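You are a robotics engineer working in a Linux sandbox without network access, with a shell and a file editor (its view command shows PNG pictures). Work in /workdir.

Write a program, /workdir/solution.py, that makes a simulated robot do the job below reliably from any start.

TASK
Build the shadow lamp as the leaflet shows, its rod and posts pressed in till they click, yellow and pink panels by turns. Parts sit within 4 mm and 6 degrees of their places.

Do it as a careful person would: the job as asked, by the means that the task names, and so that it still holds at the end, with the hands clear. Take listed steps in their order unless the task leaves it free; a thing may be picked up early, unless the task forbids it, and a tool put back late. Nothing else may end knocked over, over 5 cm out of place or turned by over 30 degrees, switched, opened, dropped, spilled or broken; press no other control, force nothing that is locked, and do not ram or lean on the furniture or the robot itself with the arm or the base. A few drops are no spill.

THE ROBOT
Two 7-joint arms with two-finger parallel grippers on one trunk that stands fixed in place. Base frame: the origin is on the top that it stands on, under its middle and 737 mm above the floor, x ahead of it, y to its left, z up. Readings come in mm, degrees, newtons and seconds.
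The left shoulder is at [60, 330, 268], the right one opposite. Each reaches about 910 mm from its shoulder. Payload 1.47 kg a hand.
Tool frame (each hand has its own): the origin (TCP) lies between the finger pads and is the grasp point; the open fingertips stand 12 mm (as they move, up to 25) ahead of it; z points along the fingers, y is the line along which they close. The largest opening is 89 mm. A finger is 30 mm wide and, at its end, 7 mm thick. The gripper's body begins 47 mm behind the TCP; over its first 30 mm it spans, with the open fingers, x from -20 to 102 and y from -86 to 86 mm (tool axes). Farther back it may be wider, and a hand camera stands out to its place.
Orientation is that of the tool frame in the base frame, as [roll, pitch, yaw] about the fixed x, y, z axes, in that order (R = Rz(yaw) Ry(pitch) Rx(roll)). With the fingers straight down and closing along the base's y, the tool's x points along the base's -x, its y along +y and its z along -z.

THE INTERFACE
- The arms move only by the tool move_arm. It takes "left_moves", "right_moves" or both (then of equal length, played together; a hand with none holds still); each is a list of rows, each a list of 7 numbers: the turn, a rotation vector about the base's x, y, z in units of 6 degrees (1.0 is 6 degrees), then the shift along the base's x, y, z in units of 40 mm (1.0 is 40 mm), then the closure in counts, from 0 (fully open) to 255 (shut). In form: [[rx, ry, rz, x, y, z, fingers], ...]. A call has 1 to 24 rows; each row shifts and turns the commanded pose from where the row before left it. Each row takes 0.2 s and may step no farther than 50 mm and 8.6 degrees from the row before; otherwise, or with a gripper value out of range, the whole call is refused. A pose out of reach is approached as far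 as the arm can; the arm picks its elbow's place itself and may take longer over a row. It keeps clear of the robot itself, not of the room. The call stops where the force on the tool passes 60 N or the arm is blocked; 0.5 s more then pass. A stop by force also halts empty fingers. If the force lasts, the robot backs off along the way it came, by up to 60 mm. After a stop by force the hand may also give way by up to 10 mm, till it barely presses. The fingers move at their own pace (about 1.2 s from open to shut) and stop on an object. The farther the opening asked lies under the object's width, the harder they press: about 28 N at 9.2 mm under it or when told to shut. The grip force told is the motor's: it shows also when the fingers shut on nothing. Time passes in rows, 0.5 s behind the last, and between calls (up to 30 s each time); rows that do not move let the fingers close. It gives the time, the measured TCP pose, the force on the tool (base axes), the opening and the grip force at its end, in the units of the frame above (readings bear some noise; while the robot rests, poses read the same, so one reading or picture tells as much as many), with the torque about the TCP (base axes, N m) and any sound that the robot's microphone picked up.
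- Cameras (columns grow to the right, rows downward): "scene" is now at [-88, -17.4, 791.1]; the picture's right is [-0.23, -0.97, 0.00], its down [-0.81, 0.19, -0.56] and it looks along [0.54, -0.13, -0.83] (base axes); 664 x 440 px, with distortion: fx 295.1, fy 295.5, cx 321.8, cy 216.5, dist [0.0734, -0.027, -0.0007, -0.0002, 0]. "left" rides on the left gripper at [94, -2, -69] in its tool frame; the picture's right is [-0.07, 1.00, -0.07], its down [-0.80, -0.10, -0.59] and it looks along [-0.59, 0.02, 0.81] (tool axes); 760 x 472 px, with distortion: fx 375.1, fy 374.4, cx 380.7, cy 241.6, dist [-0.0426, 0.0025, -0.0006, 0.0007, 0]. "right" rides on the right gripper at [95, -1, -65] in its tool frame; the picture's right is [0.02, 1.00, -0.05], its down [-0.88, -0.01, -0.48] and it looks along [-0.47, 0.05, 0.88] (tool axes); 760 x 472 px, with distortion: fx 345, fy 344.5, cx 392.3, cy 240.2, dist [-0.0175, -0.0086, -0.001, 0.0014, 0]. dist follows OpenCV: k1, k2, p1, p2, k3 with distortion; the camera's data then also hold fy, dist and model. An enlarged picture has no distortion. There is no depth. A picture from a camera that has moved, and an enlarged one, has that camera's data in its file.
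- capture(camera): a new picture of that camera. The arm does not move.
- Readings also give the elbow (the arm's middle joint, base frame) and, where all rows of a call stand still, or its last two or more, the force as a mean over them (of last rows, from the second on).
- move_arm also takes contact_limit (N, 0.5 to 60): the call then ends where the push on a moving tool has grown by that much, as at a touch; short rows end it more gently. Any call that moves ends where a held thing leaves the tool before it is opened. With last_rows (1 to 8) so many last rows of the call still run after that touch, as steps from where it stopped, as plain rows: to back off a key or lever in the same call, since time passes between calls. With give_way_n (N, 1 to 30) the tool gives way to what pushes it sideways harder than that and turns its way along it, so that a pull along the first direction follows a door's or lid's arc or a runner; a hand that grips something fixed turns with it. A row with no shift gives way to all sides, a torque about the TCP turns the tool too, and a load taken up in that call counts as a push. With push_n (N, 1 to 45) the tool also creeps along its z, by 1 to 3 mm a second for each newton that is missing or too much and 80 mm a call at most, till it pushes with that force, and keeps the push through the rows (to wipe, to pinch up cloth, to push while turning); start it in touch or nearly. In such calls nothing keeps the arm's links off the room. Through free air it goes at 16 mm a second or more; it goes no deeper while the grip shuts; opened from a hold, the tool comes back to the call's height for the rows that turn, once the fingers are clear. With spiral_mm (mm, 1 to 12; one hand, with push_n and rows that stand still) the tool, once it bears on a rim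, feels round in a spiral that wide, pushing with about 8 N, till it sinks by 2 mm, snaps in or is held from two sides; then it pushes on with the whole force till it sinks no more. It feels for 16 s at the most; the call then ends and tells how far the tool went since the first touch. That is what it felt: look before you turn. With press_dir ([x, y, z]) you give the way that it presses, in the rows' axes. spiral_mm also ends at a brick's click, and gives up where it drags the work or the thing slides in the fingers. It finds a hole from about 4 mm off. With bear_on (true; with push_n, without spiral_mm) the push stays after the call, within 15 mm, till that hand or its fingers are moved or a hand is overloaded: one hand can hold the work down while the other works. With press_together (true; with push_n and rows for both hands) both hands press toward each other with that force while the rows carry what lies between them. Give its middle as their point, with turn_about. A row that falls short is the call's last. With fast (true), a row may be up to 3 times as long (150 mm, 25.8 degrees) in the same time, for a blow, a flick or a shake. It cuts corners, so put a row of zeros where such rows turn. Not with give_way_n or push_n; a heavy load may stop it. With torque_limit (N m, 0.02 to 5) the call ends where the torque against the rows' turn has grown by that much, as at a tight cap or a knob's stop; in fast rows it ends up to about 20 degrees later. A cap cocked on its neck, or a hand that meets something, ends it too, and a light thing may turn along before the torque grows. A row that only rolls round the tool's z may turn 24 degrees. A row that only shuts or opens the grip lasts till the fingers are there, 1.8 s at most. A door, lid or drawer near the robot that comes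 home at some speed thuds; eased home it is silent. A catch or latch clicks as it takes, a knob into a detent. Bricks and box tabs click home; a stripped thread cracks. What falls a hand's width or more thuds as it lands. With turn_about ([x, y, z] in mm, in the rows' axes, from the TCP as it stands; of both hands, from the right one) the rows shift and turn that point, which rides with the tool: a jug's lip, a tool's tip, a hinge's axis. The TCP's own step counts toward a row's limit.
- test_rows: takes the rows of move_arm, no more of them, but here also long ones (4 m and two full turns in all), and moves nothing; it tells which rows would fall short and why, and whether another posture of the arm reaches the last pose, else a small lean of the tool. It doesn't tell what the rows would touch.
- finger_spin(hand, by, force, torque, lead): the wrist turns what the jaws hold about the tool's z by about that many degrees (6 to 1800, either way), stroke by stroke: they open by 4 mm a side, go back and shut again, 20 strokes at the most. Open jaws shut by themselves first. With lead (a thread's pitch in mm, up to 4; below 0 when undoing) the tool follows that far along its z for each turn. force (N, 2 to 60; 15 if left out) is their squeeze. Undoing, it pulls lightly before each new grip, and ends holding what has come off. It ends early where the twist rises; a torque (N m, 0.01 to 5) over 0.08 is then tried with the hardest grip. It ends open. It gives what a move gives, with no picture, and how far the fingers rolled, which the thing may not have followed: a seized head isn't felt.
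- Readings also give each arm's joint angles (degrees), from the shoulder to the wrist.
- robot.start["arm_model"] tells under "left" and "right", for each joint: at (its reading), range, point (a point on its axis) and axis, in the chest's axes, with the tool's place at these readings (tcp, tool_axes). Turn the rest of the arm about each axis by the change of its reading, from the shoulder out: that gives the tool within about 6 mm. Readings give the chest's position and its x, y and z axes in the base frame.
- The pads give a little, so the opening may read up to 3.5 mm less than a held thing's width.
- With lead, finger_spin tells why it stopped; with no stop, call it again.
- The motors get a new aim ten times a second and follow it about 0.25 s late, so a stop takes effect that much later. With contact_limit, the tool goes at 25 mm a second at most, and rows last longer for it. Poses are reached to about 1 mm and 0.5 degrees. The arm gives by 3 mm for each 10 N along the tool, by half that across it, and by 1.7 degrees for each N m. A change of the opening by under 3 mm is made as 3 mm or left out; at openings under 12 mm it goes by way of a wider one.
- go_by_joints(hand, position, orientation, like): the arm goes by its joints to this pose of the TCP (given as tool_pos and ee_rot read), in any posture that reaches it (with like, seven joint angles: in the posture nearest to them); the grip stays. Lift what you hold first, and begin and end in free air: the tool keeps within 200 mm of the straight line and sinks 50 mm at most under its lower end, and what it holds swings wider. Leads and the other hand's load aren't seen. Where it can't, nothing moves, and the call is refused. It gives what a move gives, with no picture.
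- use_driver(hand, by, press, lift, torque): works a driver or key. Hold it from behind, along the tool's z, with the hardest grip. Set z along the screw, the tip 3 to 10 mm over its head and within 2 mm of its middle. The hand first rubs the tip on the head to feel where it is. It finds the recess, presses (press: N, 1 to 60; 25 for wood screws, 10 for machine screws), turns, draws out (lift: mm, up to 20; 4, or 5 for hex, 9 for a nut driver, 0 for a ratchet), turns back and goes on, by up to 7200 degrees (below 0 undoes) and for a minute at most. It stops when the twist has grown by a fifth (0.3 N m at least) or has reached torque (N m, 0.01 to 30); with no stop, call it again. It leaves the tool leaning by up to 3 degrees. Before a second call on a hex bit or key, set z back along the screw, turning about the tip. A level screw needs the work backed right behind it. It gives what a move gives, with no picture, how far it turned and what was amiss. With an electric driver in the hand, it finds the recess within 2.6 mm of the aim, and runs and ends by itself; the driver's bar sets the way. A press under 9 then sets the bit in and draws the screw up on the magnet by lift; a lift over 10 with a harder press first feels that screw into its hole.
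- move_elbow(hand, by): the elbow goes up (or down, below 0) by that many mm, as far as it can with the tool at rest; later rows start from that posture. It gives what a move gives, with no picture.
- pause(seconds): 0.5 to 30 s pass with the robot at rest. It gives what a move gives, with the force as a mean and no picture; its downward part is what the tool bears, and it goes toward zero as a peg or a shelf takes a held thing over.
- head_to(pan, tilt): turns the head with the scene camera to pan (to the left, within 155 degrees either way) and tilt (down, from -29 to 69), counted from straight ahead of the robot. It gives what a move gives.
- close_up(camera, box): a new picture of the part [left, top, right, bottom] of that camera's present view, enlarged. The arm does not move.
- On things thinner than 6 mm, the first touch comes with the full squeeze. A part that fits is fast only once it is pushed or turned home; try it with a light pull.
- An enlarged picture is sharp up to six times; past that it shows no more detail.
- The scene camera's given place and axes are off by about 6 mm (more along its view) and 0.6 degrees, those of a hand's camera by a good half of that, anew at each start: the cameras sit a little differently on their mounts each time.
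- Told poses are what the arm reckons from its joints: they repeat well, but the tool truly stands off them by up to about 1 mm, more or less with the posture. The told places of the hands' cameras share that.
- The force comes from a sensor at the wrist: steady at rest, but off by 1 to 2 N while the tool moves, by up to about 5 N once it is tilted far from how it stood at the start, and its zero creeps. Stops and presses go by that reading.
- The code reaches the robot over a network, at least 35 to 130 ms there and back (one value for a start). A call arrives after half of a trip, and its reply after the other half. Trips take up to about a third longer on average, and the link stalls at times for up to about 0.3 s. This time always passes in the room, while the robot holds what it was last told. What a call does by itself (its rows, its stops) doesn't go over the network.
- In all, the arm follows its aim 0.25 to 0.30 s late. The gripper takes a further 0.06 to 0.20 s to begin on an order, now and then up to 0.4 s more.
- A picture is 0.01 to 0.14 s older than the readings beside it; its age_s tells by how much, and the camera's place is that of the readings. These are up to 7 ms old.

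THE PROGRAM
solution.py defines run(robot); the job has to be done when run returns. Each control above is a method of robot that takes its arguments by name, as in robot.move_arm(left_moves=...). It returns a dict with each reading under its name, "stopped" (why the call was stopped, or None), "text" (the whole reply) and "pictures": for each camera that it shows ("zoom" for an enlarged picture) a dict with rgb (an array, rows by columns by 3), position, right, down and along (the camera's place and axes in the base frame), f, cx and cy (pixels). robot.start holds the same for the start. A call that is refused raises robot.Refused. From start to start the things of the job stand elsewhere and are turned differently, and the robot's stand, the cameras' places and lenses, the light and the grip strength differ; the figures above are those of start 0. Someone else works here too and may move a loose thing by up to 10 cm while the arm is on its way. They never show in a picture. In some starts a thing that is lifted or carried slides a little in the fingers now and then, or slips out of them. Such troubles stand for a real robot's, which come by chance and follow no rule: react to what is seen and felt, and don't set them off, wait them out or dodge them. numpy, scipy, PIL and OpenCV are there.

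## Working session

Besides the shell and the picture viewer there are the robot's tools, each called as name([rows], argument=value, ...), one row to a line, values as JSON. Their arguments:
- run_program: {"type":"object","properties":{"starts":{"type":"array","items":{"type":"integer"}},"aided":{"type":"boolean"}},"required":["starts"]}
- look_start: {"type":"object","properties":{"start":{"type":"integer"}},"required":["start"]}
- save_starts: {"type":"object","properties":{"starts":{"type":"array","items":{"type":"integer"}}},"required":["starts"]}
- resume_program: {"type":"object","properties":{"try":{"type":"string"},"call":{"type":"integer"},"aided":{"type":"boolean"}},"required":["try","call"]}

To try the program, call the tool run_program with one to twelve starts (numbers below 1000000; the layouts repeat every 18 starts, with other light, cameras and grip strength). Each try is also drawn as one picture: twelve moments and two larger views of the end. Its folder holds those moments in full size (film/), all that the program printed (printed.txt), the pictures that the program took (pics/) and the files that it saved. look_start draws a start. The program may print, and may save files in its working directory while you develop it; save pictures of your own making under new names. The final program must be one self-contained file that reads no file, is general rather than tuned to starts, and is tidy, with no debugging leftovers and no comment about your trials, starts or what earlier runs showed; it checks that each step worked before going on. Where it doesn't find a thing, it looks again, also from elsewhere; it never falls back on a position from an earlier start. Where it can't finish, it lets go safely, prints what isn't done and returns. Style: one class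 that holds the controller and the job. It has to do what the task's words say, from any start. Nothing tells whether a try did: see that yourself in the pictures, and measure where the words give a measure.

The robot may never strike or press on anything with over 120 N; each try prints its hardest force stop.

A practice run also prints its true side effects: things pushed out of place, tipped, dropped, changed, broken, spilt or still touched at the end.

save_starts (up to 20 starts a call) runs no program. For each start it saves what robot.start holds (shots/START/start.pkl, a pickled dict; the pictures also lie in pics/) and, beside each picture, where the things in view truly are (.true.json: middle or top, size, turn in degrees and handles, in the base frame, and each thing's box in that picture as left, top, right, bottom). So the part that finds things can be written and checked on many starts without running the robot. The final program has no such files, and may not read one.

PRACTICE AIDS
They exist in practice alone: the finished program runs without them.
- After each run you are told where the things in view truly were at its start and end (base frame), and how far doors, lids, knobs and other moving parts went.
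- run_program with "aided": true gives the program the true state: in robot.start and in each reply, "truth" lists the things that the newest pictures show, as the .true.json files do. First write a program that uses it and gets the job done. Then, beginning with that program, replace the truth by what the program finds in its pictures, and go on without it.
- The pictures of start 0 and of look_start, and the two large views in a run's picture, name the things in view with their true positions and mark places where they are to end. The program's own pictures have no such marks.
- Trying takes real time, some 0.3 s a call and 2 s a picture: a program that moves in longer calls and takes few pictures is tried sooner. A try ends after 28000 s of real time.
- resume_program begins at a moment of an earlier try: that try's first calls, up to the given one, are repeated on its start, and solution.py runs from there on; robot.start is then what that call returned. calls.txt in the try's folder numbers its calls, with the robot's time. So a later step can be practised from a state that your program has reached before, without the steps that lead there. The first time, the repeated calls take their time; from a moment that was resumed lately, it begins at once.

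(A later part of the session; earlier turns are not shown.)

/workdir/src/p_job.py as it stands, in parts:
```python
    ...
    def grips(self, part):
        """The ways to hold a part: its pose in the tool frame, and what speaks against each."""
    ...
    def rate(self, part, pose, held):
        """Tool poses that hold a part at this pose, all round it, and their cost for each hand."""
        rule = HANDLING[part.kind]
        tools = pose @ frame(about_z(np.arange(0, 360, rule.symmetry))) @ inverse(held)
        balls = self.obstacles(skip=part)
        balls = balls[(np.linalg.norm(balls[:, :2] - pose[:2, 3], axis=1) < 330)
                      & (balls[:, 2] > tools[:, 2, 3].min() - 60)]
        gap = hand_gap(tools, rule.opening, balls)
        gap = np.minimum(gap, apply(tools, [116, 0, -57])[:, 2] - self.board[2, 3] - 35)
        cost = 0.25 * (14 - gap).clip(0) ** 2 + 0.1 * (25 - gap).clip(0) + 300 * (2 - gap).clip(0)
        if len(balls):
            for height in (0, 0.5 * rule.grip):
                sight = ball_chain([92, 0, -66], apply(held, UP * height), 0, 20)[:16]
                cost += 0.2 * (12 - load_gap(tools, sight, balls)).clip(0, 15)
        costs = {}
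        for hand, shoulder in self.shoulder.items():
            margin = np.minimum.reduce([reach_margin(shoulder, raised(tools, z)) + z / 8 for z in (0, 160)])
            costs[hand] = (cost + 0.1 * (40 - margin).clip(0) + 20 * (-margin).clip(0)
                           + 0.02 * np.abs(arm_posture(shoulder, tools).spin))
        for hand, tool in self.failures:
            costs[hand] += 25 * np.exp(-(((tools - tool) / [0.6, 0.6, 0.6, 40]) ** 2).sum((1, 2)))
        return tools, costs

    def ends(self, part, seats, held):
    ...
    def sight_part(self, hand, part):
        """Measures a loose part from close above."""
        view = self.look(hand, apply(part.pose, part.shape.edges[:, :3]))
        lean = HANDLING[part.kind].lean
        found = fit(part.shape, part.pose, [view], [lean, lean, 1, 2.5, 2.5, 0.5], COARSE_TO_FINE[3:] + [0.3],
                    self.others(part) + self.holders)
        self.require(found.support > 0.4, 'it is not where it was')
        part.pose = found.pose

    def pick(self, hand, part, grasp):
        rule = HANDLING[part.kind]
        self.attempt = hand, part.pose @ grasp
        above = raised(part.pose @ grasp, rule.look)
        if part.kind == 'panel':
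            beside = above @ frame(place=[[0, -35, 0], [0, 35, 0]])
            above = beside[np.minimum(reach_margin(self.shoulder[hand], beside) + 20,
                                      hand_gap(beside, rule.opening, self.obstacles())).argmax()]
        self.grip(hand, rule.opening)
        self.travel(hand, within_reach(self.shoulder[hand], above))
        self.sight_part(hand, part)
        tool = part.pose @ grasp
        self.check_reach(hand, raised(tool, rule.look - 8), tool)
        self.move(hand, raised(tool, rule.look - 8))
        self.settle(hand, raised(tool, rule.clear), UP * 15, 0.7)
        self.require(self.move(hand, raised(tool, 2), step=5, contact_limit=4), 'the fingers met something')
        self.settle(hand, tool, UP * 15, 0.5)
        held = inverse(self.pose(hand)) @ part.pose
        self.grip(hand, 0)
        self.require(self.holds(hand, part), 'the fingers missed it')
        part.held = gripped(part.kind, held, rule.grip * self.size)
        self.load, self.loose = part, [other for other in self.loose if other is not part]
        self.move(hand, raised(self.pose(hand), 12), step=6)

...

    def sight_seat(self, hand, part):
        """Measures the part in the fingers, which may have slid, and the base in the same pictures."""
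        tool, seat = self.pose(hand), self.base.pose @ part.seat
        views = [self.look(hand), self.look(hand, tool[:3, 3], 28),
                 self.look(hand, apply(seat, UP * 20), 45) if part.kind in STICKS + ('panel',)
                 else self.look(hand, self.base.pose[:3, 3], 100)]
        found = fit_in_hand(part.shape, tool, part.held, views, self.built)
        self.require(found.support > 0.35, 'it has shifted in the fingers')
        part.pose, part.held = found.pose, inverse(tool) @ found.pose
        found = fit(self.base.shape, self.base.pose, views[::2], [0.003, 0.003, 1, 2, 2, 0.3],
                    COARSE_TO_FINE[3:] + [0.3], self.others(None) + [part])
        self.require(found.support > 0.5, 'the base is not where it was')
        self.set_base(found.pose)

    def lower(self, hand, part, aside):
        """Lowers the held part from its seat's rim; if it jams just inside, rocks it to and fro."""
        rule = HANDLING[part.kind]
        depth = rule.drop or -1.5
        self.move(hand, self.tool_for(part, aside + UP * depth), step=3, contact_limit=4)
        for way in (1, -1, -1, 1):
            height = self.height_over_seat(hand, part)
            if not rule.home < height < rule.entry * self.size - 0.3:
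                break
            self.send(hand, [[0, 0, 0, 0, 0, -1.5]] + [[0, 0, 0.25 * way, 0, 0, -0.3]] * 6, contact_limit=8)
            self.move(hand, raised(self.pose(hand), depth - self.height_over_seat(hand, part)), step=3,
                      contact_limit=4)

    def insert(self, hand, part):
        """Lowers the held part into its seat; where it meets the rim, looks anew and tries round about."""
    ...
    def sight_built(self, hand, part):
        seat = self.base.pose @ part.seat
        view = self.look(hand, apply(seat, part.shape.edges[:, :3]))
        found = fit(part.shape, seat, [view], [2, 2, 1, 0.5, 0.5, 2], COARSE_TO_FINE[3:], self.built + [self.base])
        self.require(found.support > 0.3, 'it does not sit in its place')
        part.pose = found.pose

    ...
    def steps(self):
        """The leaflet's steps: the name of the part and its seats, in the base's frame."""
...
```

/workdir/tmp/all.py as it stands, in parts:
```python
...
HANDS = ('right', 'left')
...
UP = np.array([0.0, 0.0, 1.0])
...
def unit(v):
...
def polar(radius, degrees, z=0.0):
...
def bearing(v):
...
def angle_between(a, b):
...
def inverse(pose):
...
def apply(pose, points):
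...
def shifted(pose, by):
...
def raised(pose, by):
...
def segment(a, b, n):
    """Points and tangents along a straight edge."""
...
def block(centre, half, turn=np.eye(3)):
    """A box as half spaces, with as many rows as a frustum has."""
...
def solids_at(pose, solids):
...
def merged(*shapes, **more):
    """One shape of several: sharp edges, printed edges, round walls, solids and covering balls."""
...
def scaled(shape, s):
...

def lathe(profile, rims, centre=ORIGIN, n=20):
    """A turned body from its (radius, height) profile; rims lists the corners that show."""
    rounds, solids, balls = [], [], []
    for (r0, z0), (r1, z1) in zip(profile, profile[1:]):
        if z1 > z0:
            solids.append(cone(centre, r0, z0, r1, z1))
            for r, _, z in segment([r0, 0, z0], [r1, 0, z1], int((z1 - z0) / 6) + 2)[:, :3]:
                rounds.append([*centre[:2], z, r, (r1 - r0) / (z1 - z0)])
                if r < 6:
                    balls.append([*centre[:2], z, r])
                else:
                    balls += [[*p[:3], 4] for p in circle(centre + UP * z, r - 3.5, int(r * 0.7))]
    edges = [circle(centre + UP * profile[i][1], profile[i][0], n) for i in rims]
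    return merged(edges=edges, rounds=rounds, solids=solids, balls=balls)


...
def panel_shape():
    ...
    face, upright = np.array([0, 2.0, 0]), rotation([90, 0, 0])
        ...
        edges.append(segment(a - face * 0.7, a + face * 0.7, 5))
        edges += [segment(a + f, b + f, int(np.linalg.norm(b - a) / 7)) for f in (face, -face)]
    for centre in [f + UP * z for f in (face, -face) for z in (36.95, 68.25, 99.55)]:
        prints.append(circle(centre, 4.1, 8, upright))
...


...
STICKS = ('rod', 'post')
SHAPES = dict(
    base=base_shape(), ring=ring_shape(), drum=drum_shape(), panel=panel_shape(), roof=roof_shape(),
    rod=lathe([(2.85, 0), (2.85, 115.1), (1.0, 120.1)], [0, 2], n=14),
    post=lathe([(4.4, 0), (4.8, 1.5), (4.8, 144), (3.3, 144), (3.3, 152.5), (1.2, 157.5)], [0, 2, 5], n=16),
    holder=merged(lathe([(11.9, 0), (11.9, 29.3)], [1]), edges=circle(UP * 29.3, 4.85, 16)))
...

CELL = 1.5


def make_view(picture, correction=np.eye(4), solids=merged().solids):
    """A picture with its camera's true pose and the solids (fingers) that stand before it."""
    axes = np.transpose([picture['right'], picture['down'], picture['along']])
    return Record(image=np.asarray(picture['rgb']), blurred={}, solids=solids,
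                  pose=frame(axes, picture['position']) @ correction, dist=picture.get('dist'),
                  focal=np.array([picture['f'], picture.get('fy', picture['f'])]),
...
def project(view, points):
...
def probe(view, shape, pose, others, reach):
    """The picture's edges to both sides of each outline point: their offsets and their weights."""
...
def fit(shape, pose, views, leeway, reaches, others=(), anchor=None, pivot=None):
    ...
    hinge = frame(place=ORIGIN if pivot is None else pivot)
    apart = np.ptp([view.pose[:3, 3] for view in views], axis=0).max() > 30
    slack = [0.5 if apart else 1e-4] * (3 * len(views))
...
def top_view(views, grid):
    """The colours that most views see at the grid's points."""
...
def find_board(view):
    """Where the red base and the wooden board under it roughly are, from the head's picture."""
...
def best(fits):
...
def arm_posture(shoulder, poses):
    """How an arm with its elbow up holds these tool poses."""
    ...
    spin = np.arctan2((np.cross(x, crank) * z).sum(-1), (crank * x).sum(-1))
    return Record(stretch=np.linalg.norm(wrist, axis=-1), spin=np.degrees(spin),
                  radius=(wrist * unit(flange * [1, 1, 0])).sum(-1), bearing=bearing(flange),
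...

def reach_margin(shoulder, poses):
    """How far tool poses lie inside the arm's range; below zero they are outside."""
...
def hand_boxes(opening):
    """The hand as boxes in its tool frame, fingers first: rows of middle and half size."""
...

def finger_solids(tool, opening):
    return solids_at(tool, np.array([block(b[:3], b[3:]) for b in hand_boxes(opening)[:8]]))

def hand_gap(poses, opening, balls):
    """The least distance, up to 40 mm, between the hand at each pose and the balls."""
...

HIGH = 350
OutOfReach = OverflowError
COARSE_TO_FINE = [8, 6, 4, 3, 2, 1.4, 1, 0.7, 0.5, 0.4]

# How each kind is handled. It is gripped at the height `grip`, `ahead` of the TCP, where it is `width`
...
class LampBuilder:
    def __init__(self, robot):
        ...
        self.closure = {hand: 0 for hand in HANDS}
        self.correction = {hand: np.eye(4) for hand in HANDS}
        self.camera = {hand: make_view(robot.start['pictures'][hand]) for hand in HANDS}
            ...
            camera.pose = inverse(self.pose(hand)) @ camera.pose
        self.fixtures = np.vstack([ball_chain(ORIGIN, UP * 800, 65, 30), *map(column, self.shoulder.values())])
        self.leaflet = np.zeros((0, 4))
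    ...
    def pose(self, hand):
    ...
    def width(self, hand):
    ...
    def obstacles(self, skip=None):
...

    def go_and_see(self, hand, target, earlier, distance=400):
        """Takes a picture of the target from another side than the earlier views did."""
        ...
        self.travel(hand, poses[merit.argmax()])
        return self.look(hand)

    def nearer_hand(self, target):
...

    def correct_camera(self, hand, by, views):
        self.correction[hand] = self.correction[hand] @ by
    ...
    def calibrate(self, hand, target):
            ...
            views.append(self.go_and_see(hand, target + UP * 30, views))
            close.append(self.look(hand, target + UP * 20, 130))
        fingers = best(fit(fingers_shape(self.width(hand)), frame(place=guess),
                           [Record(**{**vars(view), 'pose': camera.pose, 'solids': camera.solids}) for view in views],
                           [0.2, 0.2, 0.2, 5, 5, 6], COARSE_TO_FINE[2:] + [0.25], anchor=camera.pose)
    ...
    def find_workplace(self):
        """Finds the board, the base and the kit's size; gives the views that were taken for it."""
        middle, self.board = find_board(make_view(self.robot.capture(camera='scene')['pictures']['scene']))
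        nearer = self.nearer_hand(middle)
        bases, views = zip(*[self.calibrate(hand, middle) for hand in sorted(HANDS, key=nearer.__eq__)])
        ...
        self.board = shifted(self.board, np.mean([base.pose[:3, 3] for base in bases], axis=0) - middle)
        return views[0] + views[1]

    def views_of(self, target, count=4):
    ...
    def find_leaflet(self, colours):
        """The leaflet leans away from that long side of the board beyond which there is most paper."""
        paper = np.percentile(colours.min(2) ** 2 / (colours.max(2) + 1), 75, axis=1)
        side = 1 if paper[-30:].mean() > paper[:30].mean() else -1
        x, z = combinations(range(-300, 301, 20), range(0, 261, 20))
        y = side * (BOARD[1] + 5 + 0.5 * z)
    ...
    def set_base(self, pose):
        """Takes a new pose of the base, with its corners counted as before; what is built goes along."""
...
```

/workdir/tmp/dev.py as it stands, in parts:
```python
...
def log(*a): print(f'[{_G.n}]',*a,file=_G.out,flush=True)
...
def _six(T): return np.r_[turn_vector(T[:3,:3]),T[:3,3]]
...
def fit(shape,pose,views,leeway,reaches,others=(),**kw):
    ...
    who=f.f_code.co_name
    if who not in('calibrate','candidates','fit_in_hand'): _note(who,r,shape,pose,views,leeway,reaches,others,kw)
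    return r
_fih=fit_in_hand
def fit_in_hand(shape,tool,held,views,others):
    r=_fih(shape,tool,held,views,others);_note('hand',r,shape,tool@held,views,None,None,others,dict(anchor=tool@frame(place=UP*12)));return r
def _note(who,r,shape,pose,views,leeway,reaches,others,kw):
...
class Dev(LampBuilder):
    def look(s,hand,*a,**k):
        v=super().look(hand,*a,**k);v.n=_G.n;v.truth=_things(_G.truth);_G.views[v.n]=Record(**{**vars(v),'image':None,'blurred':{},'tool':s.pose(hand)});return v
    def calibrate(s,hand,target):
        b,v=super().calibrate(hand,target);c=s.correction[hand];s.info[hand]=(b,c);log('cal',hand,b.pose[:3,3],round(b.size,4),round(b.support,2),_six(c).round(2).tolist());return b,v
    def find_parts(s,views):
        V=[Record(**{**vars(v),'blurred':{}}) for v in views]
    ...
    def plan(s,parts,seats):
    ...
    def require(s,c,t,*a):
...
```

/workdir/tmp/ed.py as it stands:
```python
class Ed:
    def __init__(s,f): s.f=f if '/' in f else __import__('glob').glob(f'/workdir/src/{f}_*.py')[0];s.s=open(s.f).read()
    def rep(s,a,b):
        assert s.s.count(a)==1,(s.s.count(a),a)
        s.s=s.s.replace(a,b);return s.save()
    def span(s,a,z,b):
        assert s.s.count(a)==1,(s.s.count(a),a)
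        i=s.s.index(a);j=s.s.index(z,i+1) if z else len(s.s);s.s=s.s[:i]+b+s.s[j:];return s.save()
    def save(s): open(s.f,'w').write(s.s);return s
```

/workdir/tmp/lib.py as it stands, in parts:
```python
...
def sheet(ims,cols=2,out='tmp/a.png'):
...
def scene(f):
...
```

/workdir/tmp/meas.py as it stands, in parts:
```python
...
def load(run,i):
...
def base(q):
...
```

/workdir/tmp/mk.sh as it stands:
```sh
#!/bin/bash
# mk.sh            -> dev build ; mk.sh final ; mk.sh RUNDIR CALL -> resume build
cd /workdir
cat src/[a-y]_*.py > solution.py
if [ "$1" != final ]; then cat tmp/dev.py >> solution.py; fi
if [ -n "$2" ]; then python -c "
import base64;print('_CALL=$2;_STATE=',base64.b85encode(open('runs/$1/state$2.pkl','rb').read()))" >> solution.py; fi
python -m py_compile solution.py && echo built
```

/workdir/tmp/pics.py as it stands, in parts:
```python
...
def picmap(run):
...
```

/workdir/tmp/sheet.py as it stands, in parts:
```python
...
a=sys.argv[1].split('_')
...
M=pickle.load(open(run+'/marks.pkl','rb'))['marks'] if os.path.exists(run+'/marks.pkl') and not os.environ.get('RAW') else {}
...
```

```bash
cd /workdir && cat >> tmp/lib.py <<'E'
import zlib
def state(f):
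    b=LampBuilder.__new__(LampBuilder);vars(b).update(pickle.loads(zlib.decompress(open(f,'rb').read())));return b
def loadviews(run):
    sys.path.insert(0,'/workdir/tmp');from pics import picmap
    PM=picmap(run);M=pickle.load(open(run+'/marks.pkl','rb'))
    def get(n):
        v=M['views'][n]
        return Record(**{**vars(v),'image':cv2.imread(PM[n])[...,::-1].copy(),'blurred':{}})
    return M,get
E
cat > tmp/t12.py <<'E'
exec(open('/workdir/tmp/lib.py').read())
for f in ('7/state111','8/state95','16/state120'):
    b=state(f'runs/018_start{f}.pkl');p=[p for p in b.loose if p.kind=='ring'][0];print(f,p.pose[:3,3],p.pose[:3,2],b.board[2,3])
    seats=b.steps()[1][1]
    for held,bias in b.grips(p):
        t,c=b.rate(p,p.pose,held);_,t2,c2=b.ends(p,seats,held)[0]
        print(bias,{h:(round(float(c[h].min())),round(float(c2[h].min()))) for h in HANDS},hand_gap(t,52,b.obstacles(p)).max())
E
python tmp/t12.py; python tmp/sheet.py 18_7 3 500 'film/*' >/dev/null; ls runs/018_start7/film | head -20
```

```text
7/state111 [ 466.24 -112.79   10.27] [-0.01  0.01  1.  ] 10.157728640070165
8.0 {'right': (11176, 1), 'left': (11417, 1)} -10.526335
6.0 {'right': (5368, 2), 'left': (5385, 2)} -11.97788
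4.0 {'right': (4010, 18), 'left': (4742, 18)} -10.835104
2.0 {'right': (3931, 338), 'left': (4911, 337)} -10.582554
0.0 {'right': (4712, 1086), 'left': (5696, 1085)} -13.075757
2.0 {'right': (6261, 339), 'left': (6263, 341)} -18.0
4.0 {'right': (6138, 19), 'left': (6136, 19)} -17.587135
6.0 {'right': (4372, 4), 'left': (4370, 4)} -11.97788
8.0 {'right': (3917, 5), 'left': (3915, 6)} -10.526335
8/state95 [510.9  -91.51  11.99] [-0.01  0.01  1.  ] 12.212525352308305
8.0 {'right': (11397, 1), 'left': (11754, 0)} -17.314281
6.0 {'right': (6046, 2), 'left': (6050, 2)} -17.314281
4.0 {'right': (6115, 20), 'left': (6234, 20)} -17.532356
2.0 {'right': (6262, 510), 'left': (6264, 509)} -18.0
0.0 {'right': (6262, 1115), 'left': (6264, 1115)} -18.0
2.0 {'right': (6263, 511), 'left': (6266, 512)} -18.0
4.0 {'right': (6264, 21), 'left': (6266, 21)} -18.0
6.0 {'right': (6051, 4), 'left': (6050, 4)} -17.314281
8.0 {'right': (6051, 5), 'left': (6050, 6)} -17.314281
16/state120 [656.5   60.2    6.29] [-0.03 -0.    1.  ] 6.421373940436919
8.0 {'right': (11652, 1), 'left': (11327, 1)} -5.982937
6.0 {'right': (5500, 2), 'left': (4985, 1)} -7.18888
4.0 {'right': (2623, 8), 'left': (2626, 8)} -6.3620834
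2.0 {'right': (3709, 27), 'left': (3822, 27)} -9.852652
0.0 {'right': (4900, 207), 'left': (5239, 207)} -13.662712
2.0 {'right': (6261, 27), 'left': (6262, 27)} -18.0
4.0 {'right': (5582, 9), 'left': (5351, 9)} -15.097614
6.0 {'right': (2878, 3), 'left': (2876, 4)} -7.18888
8.0 {'right': (2503, 5), 'left': (2500, 5)} -5.982937
00_0s.png
01_16s.png
02_35s.png
03_53s.png
04_74s.png
05_94s.png
06_136s.png
07_161s.png
08_194s.png
09_229s.png
10_281s.png
11_314s.png
```

```bash
cd /workdir && cat > tmp/t13.py <<'E'
exec(open('/workdir/tmp/lib.py').read())
ims=[]
for s in (4,6,7,8,16,13):
    b,V,T=scene(f'runs/018_start{s}/log.pkl')
    x, y = np.meshgrid(np.arange(-430, 430, CELL), np.arange(-240, 240, CELL));grid = apply(b.board, np.dstack([x, y, 0 * x]))
    c=top_view(V,grid+UP*10);b.find_leaflet(c)
    L=[t for t in T if 'leaflet' in t['name']]
    print(s,apply(inverse(b.board),b.leaflet[:,:3]).mean(0),[(apply(inverse(b.board),t['centre']),t.get('size'),t['tilt']) for t in L][:1])
    ims.append(np.uint8(c[...,::-1]))
sheet(ims,3)
E
python tmp/t13.py
```

```text
4 [  0. 226. 130.] []
6 [ -0. 226. 130.] []
7 [  -0. -226.  130.] []
8 [   0. -226.  130.] []
16 [   0. -226.  130.] []
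13 [  0. 226. 130.] []
```

View /workdir/tmp/a.png

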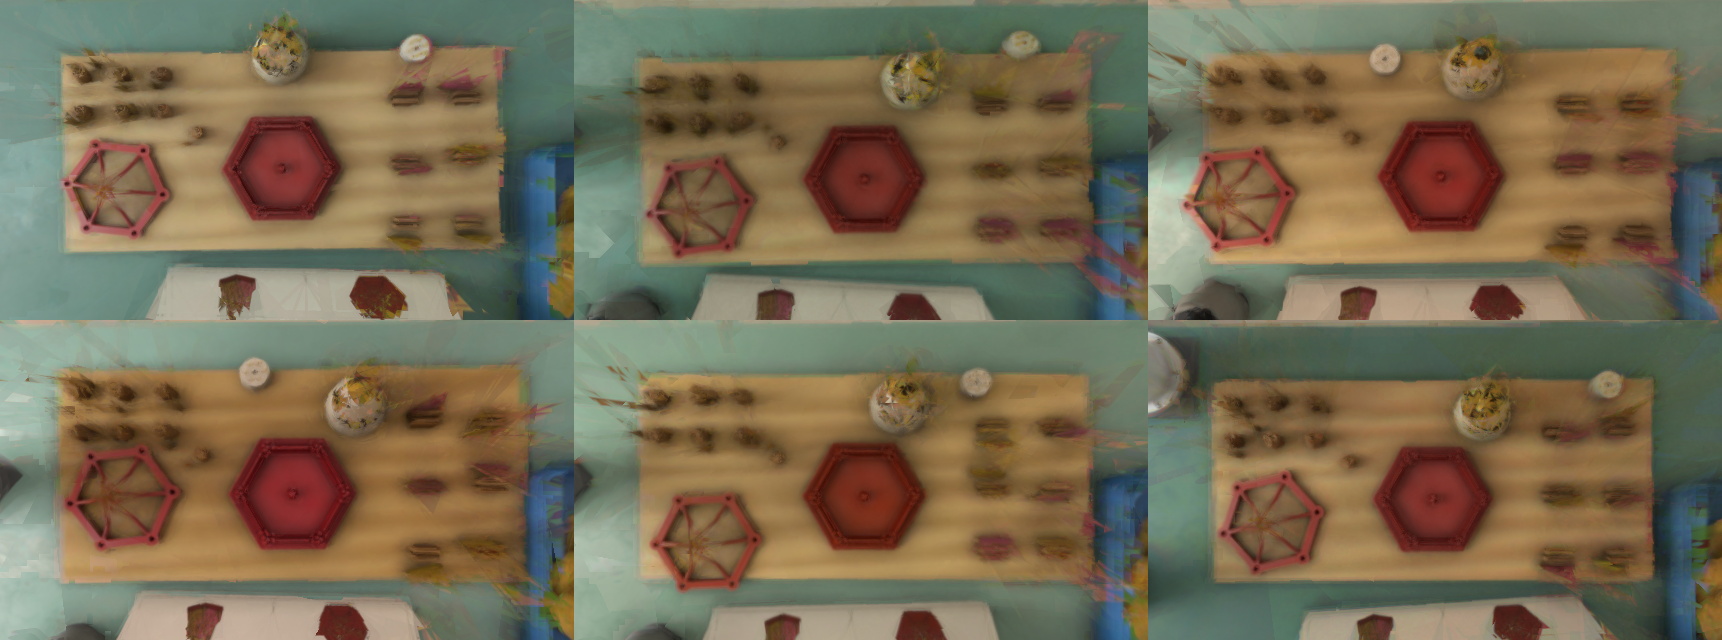

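View /workdir/runs/018_start6/film.png

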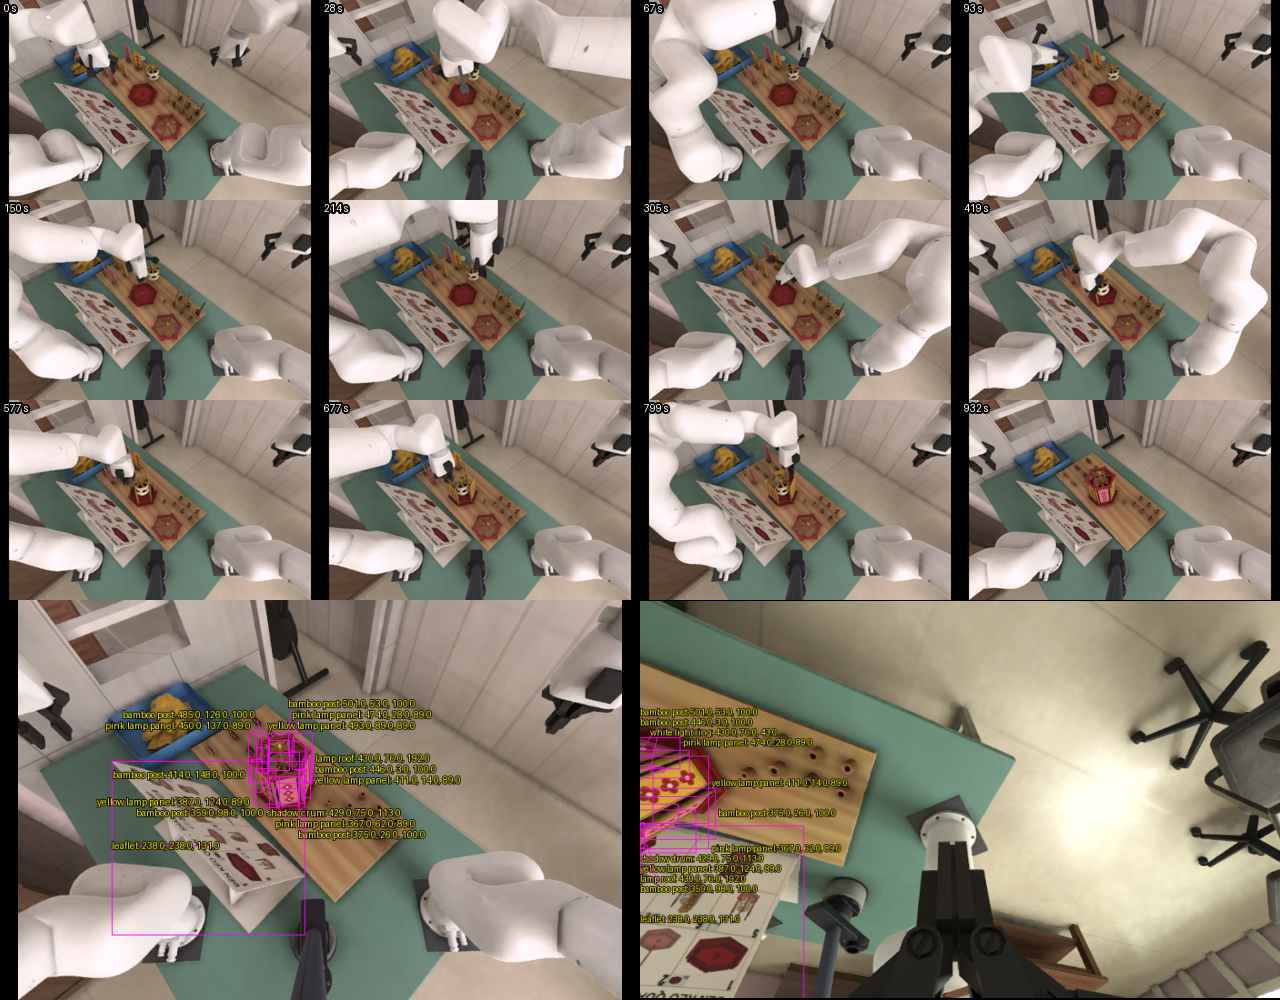

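```bash
cd /workdir && sed -n 15,36p runs/018_start6/log.txt | cut -c1-150 | grep -v "  at.*w 88" | grep -v "at.* w 5.*NOPE" | head -8; grep -n "PLAN ring" -A3 runs/018_start6/log.txt | tail -4 | cut -c1-150; grep -h "  at " runs/018_start*/log.txt | python3 -c "
import sys,re
R=[]
for l in sys.stdin:
    J=[int(x) for x in re.findall(r'-?\d+',l.split('J')[1].split(']')[0])];R.append((J[1],J[2],l[:40]))
R.sort();print(R[-12:])"; python3 -c "
import json,glob
for s in (0,4,6,7,13):
    for t in json.load(open(f'shots/{s}/pics/000_scene.true.json'))['things']:
        if 'leaflet' in t['name']: print(s,{k:v for k,v in t.items() if k not in('box',)})"
```

```text
[120] PLAN ring [741.7  90.2   4.3] left tilt 18 spin 41 gap 13.7 reach 20 0s t=179 real=232
[124]   at [740.   79.8 104.3] err [ 0.1  0.1 -0.1  0.1  0.4 -1.1] J [ 34  57 -13  56 -16  62  38] w 51.1
[125]   fit sight_part ring sup 0.83 n 83 strain 1.5 d [-0.4  0.7  0.3 -1.7  0.   1. ] est-true [-0.4  1.3 -0.9] tilt 21.9/23
[130]   ev stopped in row 5 (left hand): the arm was blocked (upper arm on something outside); the commanded pose is now  | None
[130]     pick [738.   81.1  62.5] F [-0.7 -0.1  0.1] w 51.1 STOP
[130] FAIL the fingers met something
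[133]   at [ 306.5 -153.8  383.6] err [-0.  -0.1  0.  -1.   0.6  2.3] J [ 56  22  10  63  -3 101   5] w 51.1
[137]   at [ 211.7 -102.6  383.6] err [-0.  -0.  -0.2 -0.6 -0.2  0.9] J [  69   -4    4   97   -5   86 -107] w 51.1
34:[172] PLAN ring [742.1  90.    4.3] right tilt 24 spin 9 gap 14.6 reach 21 0s t=258 real=326
35-[177]   at [740.9  77.4 103.4] err [ 0.2  0.1 -0.1  0.6  1.  -1.1] J [ 27  59   2  58  27  39 -12] w 52.1
36-[178]   fit sight_part ring sup 0.84 n 84 strain 1.3 d [ 0.4  0.7  0.1 -1.8 -0.2  0.8] est-true [-0.2  0.7 -1.1] tilt 21.7/23
37-[185]   seat spin 15 gap 15.9 reach 57
[(44, -15, '[644]   at [739.8 146.4 195. ] err [-0.1'), (47, 15, '[112]   at [ 685.9 -324.2  104. ] err [ '), (48, 1, '[127]   at [568.9   9.5 106.7] err [0.1 '), (49, -4, '[629]   at [ 412.8 -148.6  154.9] err [-'), (50, -14, '[479]   at [ 820.4 -274.8  192.1] err [ '), (51, -13, '[108]   at [677.6 336.3 105.9] err [-0. '), (52, -14, '[611]   at [795.6 -99.4 190.9] err [-0.1'), (52, -5, '[509]   at [833.8 -92.  190.6] err [-0. '), (54, 17, '[110]   at [ 764.9 -320.7  108.6] err [ '), (55, -12, '[106]   at [669.4 376.9 102.6] err [-0. '), (57, -13, '[124]   at [740.   79.8 104.3] err [ 0.1'), (59, 2, '[177]   at [740.9  77.4 103.4] err [ 0.2')]
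```

```bash
cd /workdir && python tmp/sheet.py 18_12 3 600 485-487 tmp/m0.png; python tmp/sheet.py 18_17 3 600 510 522 523 tmp/m1.png;  python tmp/sheet.py 18_6 3 600 563-565 tmp/m2.png; python -c "
import cv2,numpy as np
cv2.imwrite('tmp/a.png',np.vstack([cv2.imread(f'tmp/m{i}.png') for i in range(3)]))"
```

```text
3
3
3
```

View /workdir/tmp/a.png

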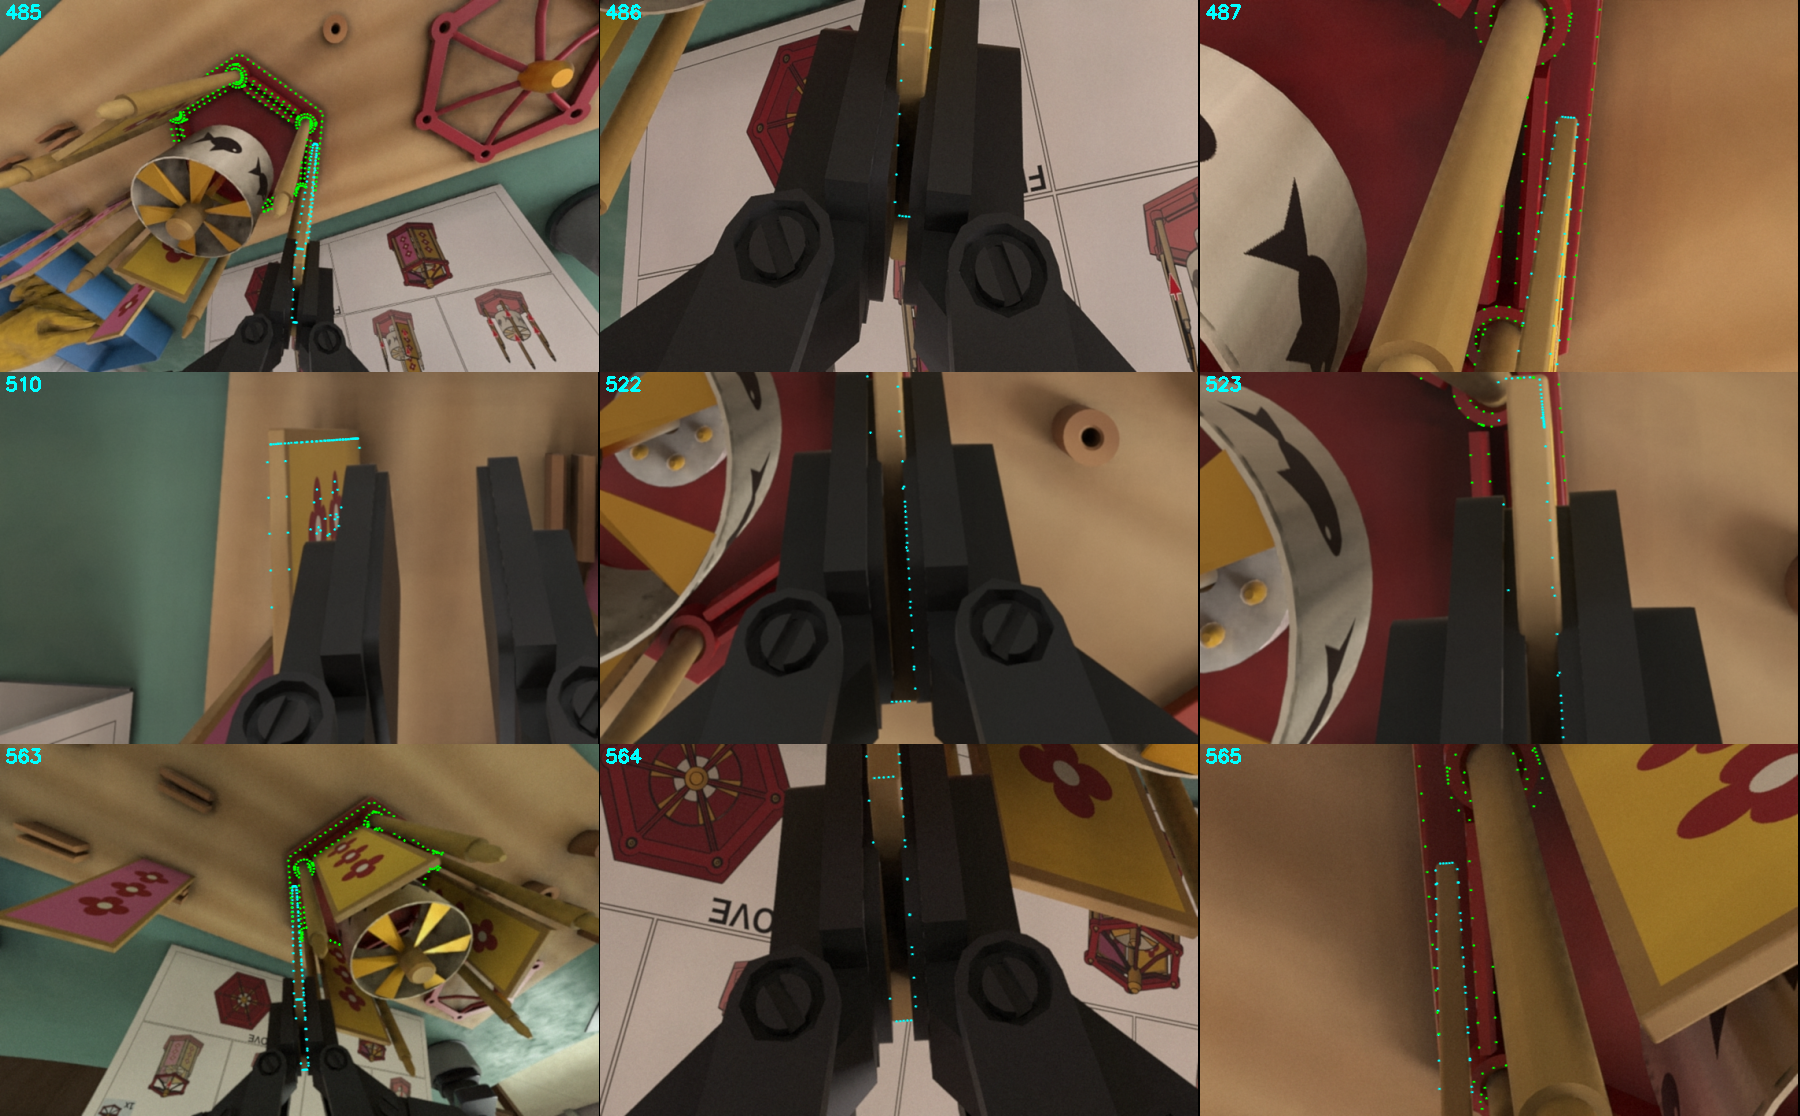

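```bash
cd /workdir; grep -h "sight_built post" runs/018_start*/log.txt | awk '{print $NF}' | cut -d/ -f2 | sort | uniq -c; cat > tmp/t14.py <<'E'
exec(open('/workdir/tmp/lib.py').read())
R=[];tl=[]
for s in (4,9,11,14):
    M,get=loadviews(f'runs/018_start{s}')
    tl.append([t for n,c,t in M['hist'][-3][6] if 'post' in n])
    for f in M['fits']:
        if f['who']=='sight_part' and f['kind']==['panel']: R.append((f,get(f['views'][0])))
print(tl)
def sc(E):
    o=[]
    for f,v in R:
        sh=scaled(merged(edges=np.vstack(E),solids=SHAPES['panel'].solids),f['size']);p=probe(v,sh,f['out'],(),0.3)
        if p: w=(p.weights*np.exp(-.5*(p.offsets/.2)**2)).sum(1);o.append(np.mean(w/(w+.12)))
    return round(float(np.mean(o)),2)
for y in (1.8,2,2.2,2.4): print('x',y,[sc([segment([s*x,t*y,8],[s*x,t*y,128],15) for s in(-1,1) for t in(-1,1)]) for x in np.arange(21.5,25,.3)])
for y in (1.8,2,2.2,2.4): print('z',y,[sc([segment([-20,t*y,z],[20,t*y,z],15) for t in(-1,1)]) for z in np.arange(131,135,.4)])
E
python tmp/t14.py
```

```text
     53 0
      1 5
[[0, 0, 0, 0, 0, 0], [0, 0, 0, 0, 0, 0], [0, 0, 0, 0, 0, 0], [0, 0, 0, 0, 0, 0]]
x 1.8 [0.07, 0.12, 0.24, 0.38, 0.51, 0.63, 0.7, 0.7, 0.63, 0.52, 0.43, 0.39]
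x 2 [0.1, 0.15, 0.24, 0.38, 0.54, 0.69, 0.77, 0.79, 0.76, 0.67, 0.54, 0.4]
x 2.2 [0.25, 0.31, 0.35, 0.39, 0.45, 0.56, 0.69, 0.74, 0.73, 0.67, 0.61, 0.56]
x 2.4 [0.37, 0.4, 0.41, 0.41, 0.41, 0.41, 0.46, 0.56, 0.64, 0.7, 0.72, 0.72]
z 1.8 [0.49, 0.69, 0.81, 0.85, 0.83, 0.76, 0.61, 0.39, 0.26, 0.31]
z 2 [0.18, 0.34, 0.57, 0.75, 0.83, 0.85, 0.82, 0.72, 0.53, 0.34]
z 2.2 [0.08, 0.11, 0.21, 0.41, 0.64, 0.78, 0.84, 0.84, 0.79, 0.67]
z 2.4 [0.09, 0.07, 0.07, 0.12, 0.25, 0.48, 0.69, 0.81, 0.84, 0.82]
```

```bash
cd /workdir && python - <<'E'
exec(open('tmp/ed.py').read())
b=Ed('b')
b.rep('''def lathe(profile''','''def placed(shape, pose):
    """An upright shape as it stands at a pose, without its prints."""
    return merged(edges=np.c_[apply(pose, shape.edges[:, :3]), shape.edges[:, 3:] @ pose[:3, :3].T],
                  rounds=np.c_[apply(pose, shape.rounds[:, :3]), shape.rounds[:, 3:]],
                  solids=solids_at(pose, shape.solids))


def lathe(profile''')
b.rep('''        edges += [segment(a + f, b + f, int(np.linalg.norm(b - a) / 7)) for f in (face, -face)]
''','''        inward = 3.4 * unit(np.cross(b - a, face))
        for f in (face, -face):
            edges.append(segment(a + f, b + f, int(np.linalg.norm(b - a) / 7)))
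            prints.append(segment(a + f + inward, b + f + inward, int(np.linalg.norm(b - a) / 12)))
''')
c=Ed('c')
c.rep('''blurred={}, solids=solids,
''','''blurred={}, solids=solids, slack=1e-4,
''')
c.span('''    apart = np.ptp''','''    prior =''','''    slack = np.repeat([view.slack for view in views], 3)
''')
c.rep('''def fit_in_hand(''','''def refit(shape, pose, views, leeway, others, anchor=None):
    """Fits a shape that is either just where it is expected or a few mm from there."""
    return best(fit(shape, pose, views, leeway, COARSE_TO_FINE[first:] + [0.3], others, anchor=anchor)
                for first in (3, 5, 7))


def fit_in_hand(''')
c.rep('CELL = 1.5\n','CELL = 1.5\nCOARSE_TO_FINE = [8, 6, 4, 3, 2, 1.4, 1, 0.7, 0.5, 0.4]\n')
d=Ed('d')
d.span('def finger_solids','def hand_gap','''def hand_solids(tool, opening, count):
    return solids_at(tool, np.array([block(b[:3], b[3:]) for b in hand_boxes(opening)[:count]]))


''')
d.span('''    return Record(stretch''','''def reach_margin''','''    stretch = np.linalg.norm(wrist, axis=-1)
    along = ((stretch ** 2 + 298 ** 2 - 351 ** 2) / (2 * stretch)).clip(-298, 298)[..., None]
    elbow = along * unit(wrist) + np.sqrt(298 ** 2 - along ** 2) * unit(np.cross(wrist, np.cross(UP, wrist)))
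    return Record(stretch=stretch, spin=np.degrees(spin), elbow=elbow, bearing=bearing(flange),
                  radius=(wrist * unit(flange * [1, 1, 0])).sum(-1), bend=angle_between(forearm, z))


''')
m=Ed('m')
m.rep('COARSE_TO_FINE = [8, 6, 4, 3, 2, 1.4, 1, 0.7, 0.5, 0.4]\n','')
m.span('''        self.correction = {hand''','''        self.fixtures''','''        self.camera = {name: make_view(robot.start['pictures'][name]) for name in HANDS + ('scene',)}
        self.correction = {name: np.eye(4) for name in self.camera}
        for hand in HANDS:
            self.camera[hand].pose = inverse(self.pose(hand)) @ self.camera[hand].pose
''')
m.span('''    def look(''','''    def go_and_see''','''    def look(self, name, points=None, margin=12, slack=1e-4):
        """A picture from a camera, enlarged to what surrounds the points if there are any."""
        camera, hand = self.camera[name], name if name in HANDS else self.busy or HANDS[0]
        tool = self.pose(hand)
        if points is None:
            picture = self.robot.capture(camera=name)['pictures'][name]
        else:
            around = (np.reshape(points, (-1, 1, 3)) + margin * np.vstack([np.eye(3), -np.eye(3)])).reshape(-1, 3)
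            size = np.array(camera.image.shape[1::-1])
            pixels = project(camera, apply(inverse(tool), around) if name == hand else around).clip(0, size)
            half = size / 2 * np.clip((np.ptp(pixels, axis=0) / size).max(), 0.18, 0.9)
            middle = np.clip((pixels.min(0) + pixels.max(0)) / 2, half, size - half)
            box = [int(v) for v in (*(middle - half), *(middle + half))]
            picture = self.robot.close_up(camera=name, box=box)['pictures']['zoom']
        solids = hand_solids(tool, self.width(hand), 8 if name == hand else None)
        return make_view(picture, self.correction[name], solids, slack)

''')
c.rep('''solids=merged().solids):
    """A picture with its camera's true pose and the solids (fingers) that stand before it."""''','''solids=merged().solids, slack=1e-4):
    """A picture with its camera's pose, true to within slack, and the solids (fingers) before it."""''').rep('slack=1e-4,\n','slack=slack,\n')
m.rep('''        return self.look(hand)
''','''        return self.look(hand, slack=0.5)
''').rep('target + UP * 20, 130))','target + UP * 20, 130, 0.5))').rep("'solids': camera.solids})","'solids': camera.solids, 'slack': 1e-4})")
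m.span('''    def correct_camera''','''    def calibrate''','''    def correct_camera(self, name, by, views):
        self.correction[name] = self.correction[name] @ by
        for view in views + [self.camera[name]]:
            view.pose = view.pose @ by

''')
m.rep('''find_board(make_view(self.robot.capture(camera='scene')['pictures']['scene']))
''','''find_board(self.look('scene'))
        overview = self.look('scene', middle + UP * 20, 120)
''')
m.rep('''        return views[0] + views[1]
''','''        seen = best(fit(self.base.shape, shifted(self.base.pose, middle - self.base.pose[:3, 3] + polar(8, a)),
                        [overview], [0.3, 0.3, 0.5, 12, 12, 12], COARSE_TO_FINE) for a in range(0, 360, 60))
        self.correct_camera('scene', inverse(seen.pose @ inverse(self.base.pose) @ overview.pose) @ overview.pose, [])
        return views[0] + views[1]
''')
n=Ed('n')
n.span('''        """The leaflet leans''','''        x, z = comb''','''        """The leaflet leans away from that long side of the board beyond which there is print."""
        ink = np.abs(np.diff(cv2.blur(colours, (5, 5))[:, 150:-150], axis=1))
        side = 1 if ink[-30:].mean() > ink[:30].mean() else -1
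''')
p=Ed('p')
p.span('''            costs[hand] = (cost''','''        for hand, tool in self.failures''','''            arm = arm_posture(shoulder, tools)
            room = cKDTree(self.leaflet[:, :3]).query(shoulder + np.multiply.outer([0.75, 0.9], arm.elbow))[0].min(0)
            costs[hand] = (cost + 0.1 * (40 - margin).clip(0) + 20 * (-margin).clip(0) + 0.02 * np.abs(arm.spin)
                           + 3 * (ELBOW_ROOM - room).clip(0))
''')
m.rep('HIGH = 350\n','HIGH = 350\nELBOW_ROOM = 90\n')
p.span('''        found = fit(part.shape, part.pose, [view], [lean''','''        self.require(found.support > 0.4,''','''        found = refit(part.shape, part.pose, [view], [lean, lean, 1, 2.5, 2.5, 0.5], self.others(part) + self.holders)
''')
p.rep("[[0, -35, 0], [0, 35, 0]]","[[0, -55, 0], [0, 55, 0]]")
p.span('''    def sight_seat''','''    def lower''','''    def fit_lamp(self, views, leeway, part):
        """Fits the base with the rod and posts that are fast in it."""
        fast = [placed(other.shape, other.seat) for other in self.built if other.kind in STICKS]
        others = self.loose + [other for other in self.built if other.kind not in STICKS] + [part]
        return refit(merged(self.base.shape, *fast), self.base.pose, views, leeway, others)

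    def views_from_head(self, part):
        """The head's picture of the lamp, brought in line with the lamp's pose; none if the arm hides it."""
        view = self.look('scene', apply(self.base.pose, UP * 100), 125, slack=0.7)
        seen = self.fit_lamp([view], [0.3, 0.3, 0.3, 2, 2, 2], part)
        view.pose = self.base.pose @ inverse(seen.pose) @ view.pose
        return [view] if seen.support > 0.3 and seen.count > 60 else []

    def sight_seat(self, hand, part):
        """Measures the base and, in the same pictures, the part in the fingers, which may have slid."""
        tool, seat = self.pose(hand), self.base.pose @ part.seat
        part.pose = tool @ part.held
        views = [self.look(hand), self.look(hand, tool[:3, 3], 36),
                 self.look(hand, apply(seat, UP * 20), 45) if part.kind in STICKS + ('panel',)
                 else self.look(hand, self.base.pose[:3, 3], 100)]
        found = self.fit_lamp(views[::2], [0.003, 0.003, 1, 2, 2, 0.3], part)
        self.require(found.support > 0.45, 'the base is not where it was')
        self.set_base(found.pose)
        found = fit_in_hand(part.shape, tool, part.held, views + self.views_from_head(part), self.others(None))
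        self.require(found.support > 0.35, 'it has shifted in the fingers')
        part.pose, part.held = found.pose, inverse(tool) @ found.pose

''')
p.span('''        view = self.look(hand, apply(seat, part.shape''','''        self.require(found.support > 0.3,''','''        views = [self.look(hand, apply(seat, part.shape.edges[:, :3])), *self.views_from_head(part)]
        found = best(refit(part.shape, raised(seat, z), views, [2, 2, 1, 0.5, 0.5, 2], self.others(None) + [self.base])
                     for z in (0, 10))
''')
p.rep('''        seat = self.base.pose @ part.seat
        views =''','''        part.pose = seat = self.base.pose @ part.seat
        views =''')
v=Ed('tmp/dev.py')
v.rep("if who not in('calibrate','candidates','fit_in_hand')","if who not in('calibrate','candidates','fit_in_hand','refit','find_workplace')")
v.rep("_fih=fit_in_hand","""_refit=refit
def refit(shape,pose,views,leeway,others,anchor=None):
    r=_refit(shape,pose,views,leeway,others,anchor);f=sys._getframe(1)
    while f.f_code.co_name in('<genexpr>','best','fit_lamp'): f=f.f_back
    _note(f.f_code.co_name,r,shape,pose,views,leeway,None,others,{});return r
_fih=fit_in_hand""")
v.rep("'tool':s.pose(hand)}","'tool':s.pose(s.busy or 'left')}")
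v.rep("    def find_parts","    def correct_camera(s,n,by,V):\n        super().correct_camera(n,by,V)\n        if n=='scene': log('cal scene',_six(by))\n    def find_parts")
E
cat tmp/pics.py; python tmp/t13.py; cat > tmp/t12.py <<'E'
exec(open('/workdir/tmp/lib.py').read())
for s in (6,4,11,5,12):
  for f in sorted(glob.glob(f'runs/018_start{s}/state*.pkl'),key=lambda f:int(f.split('state')[1][:-4]))[1:2]:
    b=state(f);P=[p for p in b.loose if p.kind=='ring'];seats=b.steps()[1][1]
    for ELBOW_ROOM in (0,90):
        h,p,g=b.plan(P,seats);sh=b.shoulder[h];a=arm_posture(sh,p.pose@g)
        print(s,h,cKDTree(b.leaflet[:,:3]).query(sh+np.multiply.outer([.5,.6,.75,.9],a.elbow))[0],angle_between(a.elbow,UP)-10)
E
python tmp/t12.py; tmp/mk.sh
```

```text
import glob,os
def picmap(run):
    fs=[f for f in sorted(glob.glob(run+'/pics/*.png'),key=lambda f:int(os.path.basename(f).split('_')[0])) if not os.path.basename(f).startswith('000')]
    ns=[int(l.split()[0]) for l in open(run+'/calls.txt') if l.split()[0].isdigit() and l.split()[-1] in('capture','close_up')]
    return dict(zip(ns[::-1],fs[::-1]))
4 [  0. 226. 130.] []
6 [ -0. 226. 130.] []
7 [ -0. 226. 130.] []
8 [ -0. 226. 130.] []
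16 [ -0. 226. 130.] []
13 [  0. 226. 130.] []
6 left [ 59.67  54.61  72.34 105.06] 62.61522328753544
6 right [349.24 351.73 359.83 373.15] 65.62955107780598
4 left [ 58.17  72.02 105.93 145.3 ] 59.08303935537597
4 left [ 58.17  72.02 105.93 145.3 ] 59.08303935537597
11 left [ 68.25  75.66 103.05 139.68] 55.86023748908771
11 left [ 68.25  75.66 103.05 139.68] 55.86023748908771
5 right [163.51 156.58 156.57 168.85] 53.03849000200139
5 right [163.51 156.58 156.57 168.85] 53.03849000200139
12 left [ 98.62 112.04 141.86 178.02] 43.285369043394184
12 left [ 98.62 112.04 141.86 178.02] 43.285369043394184
built
```

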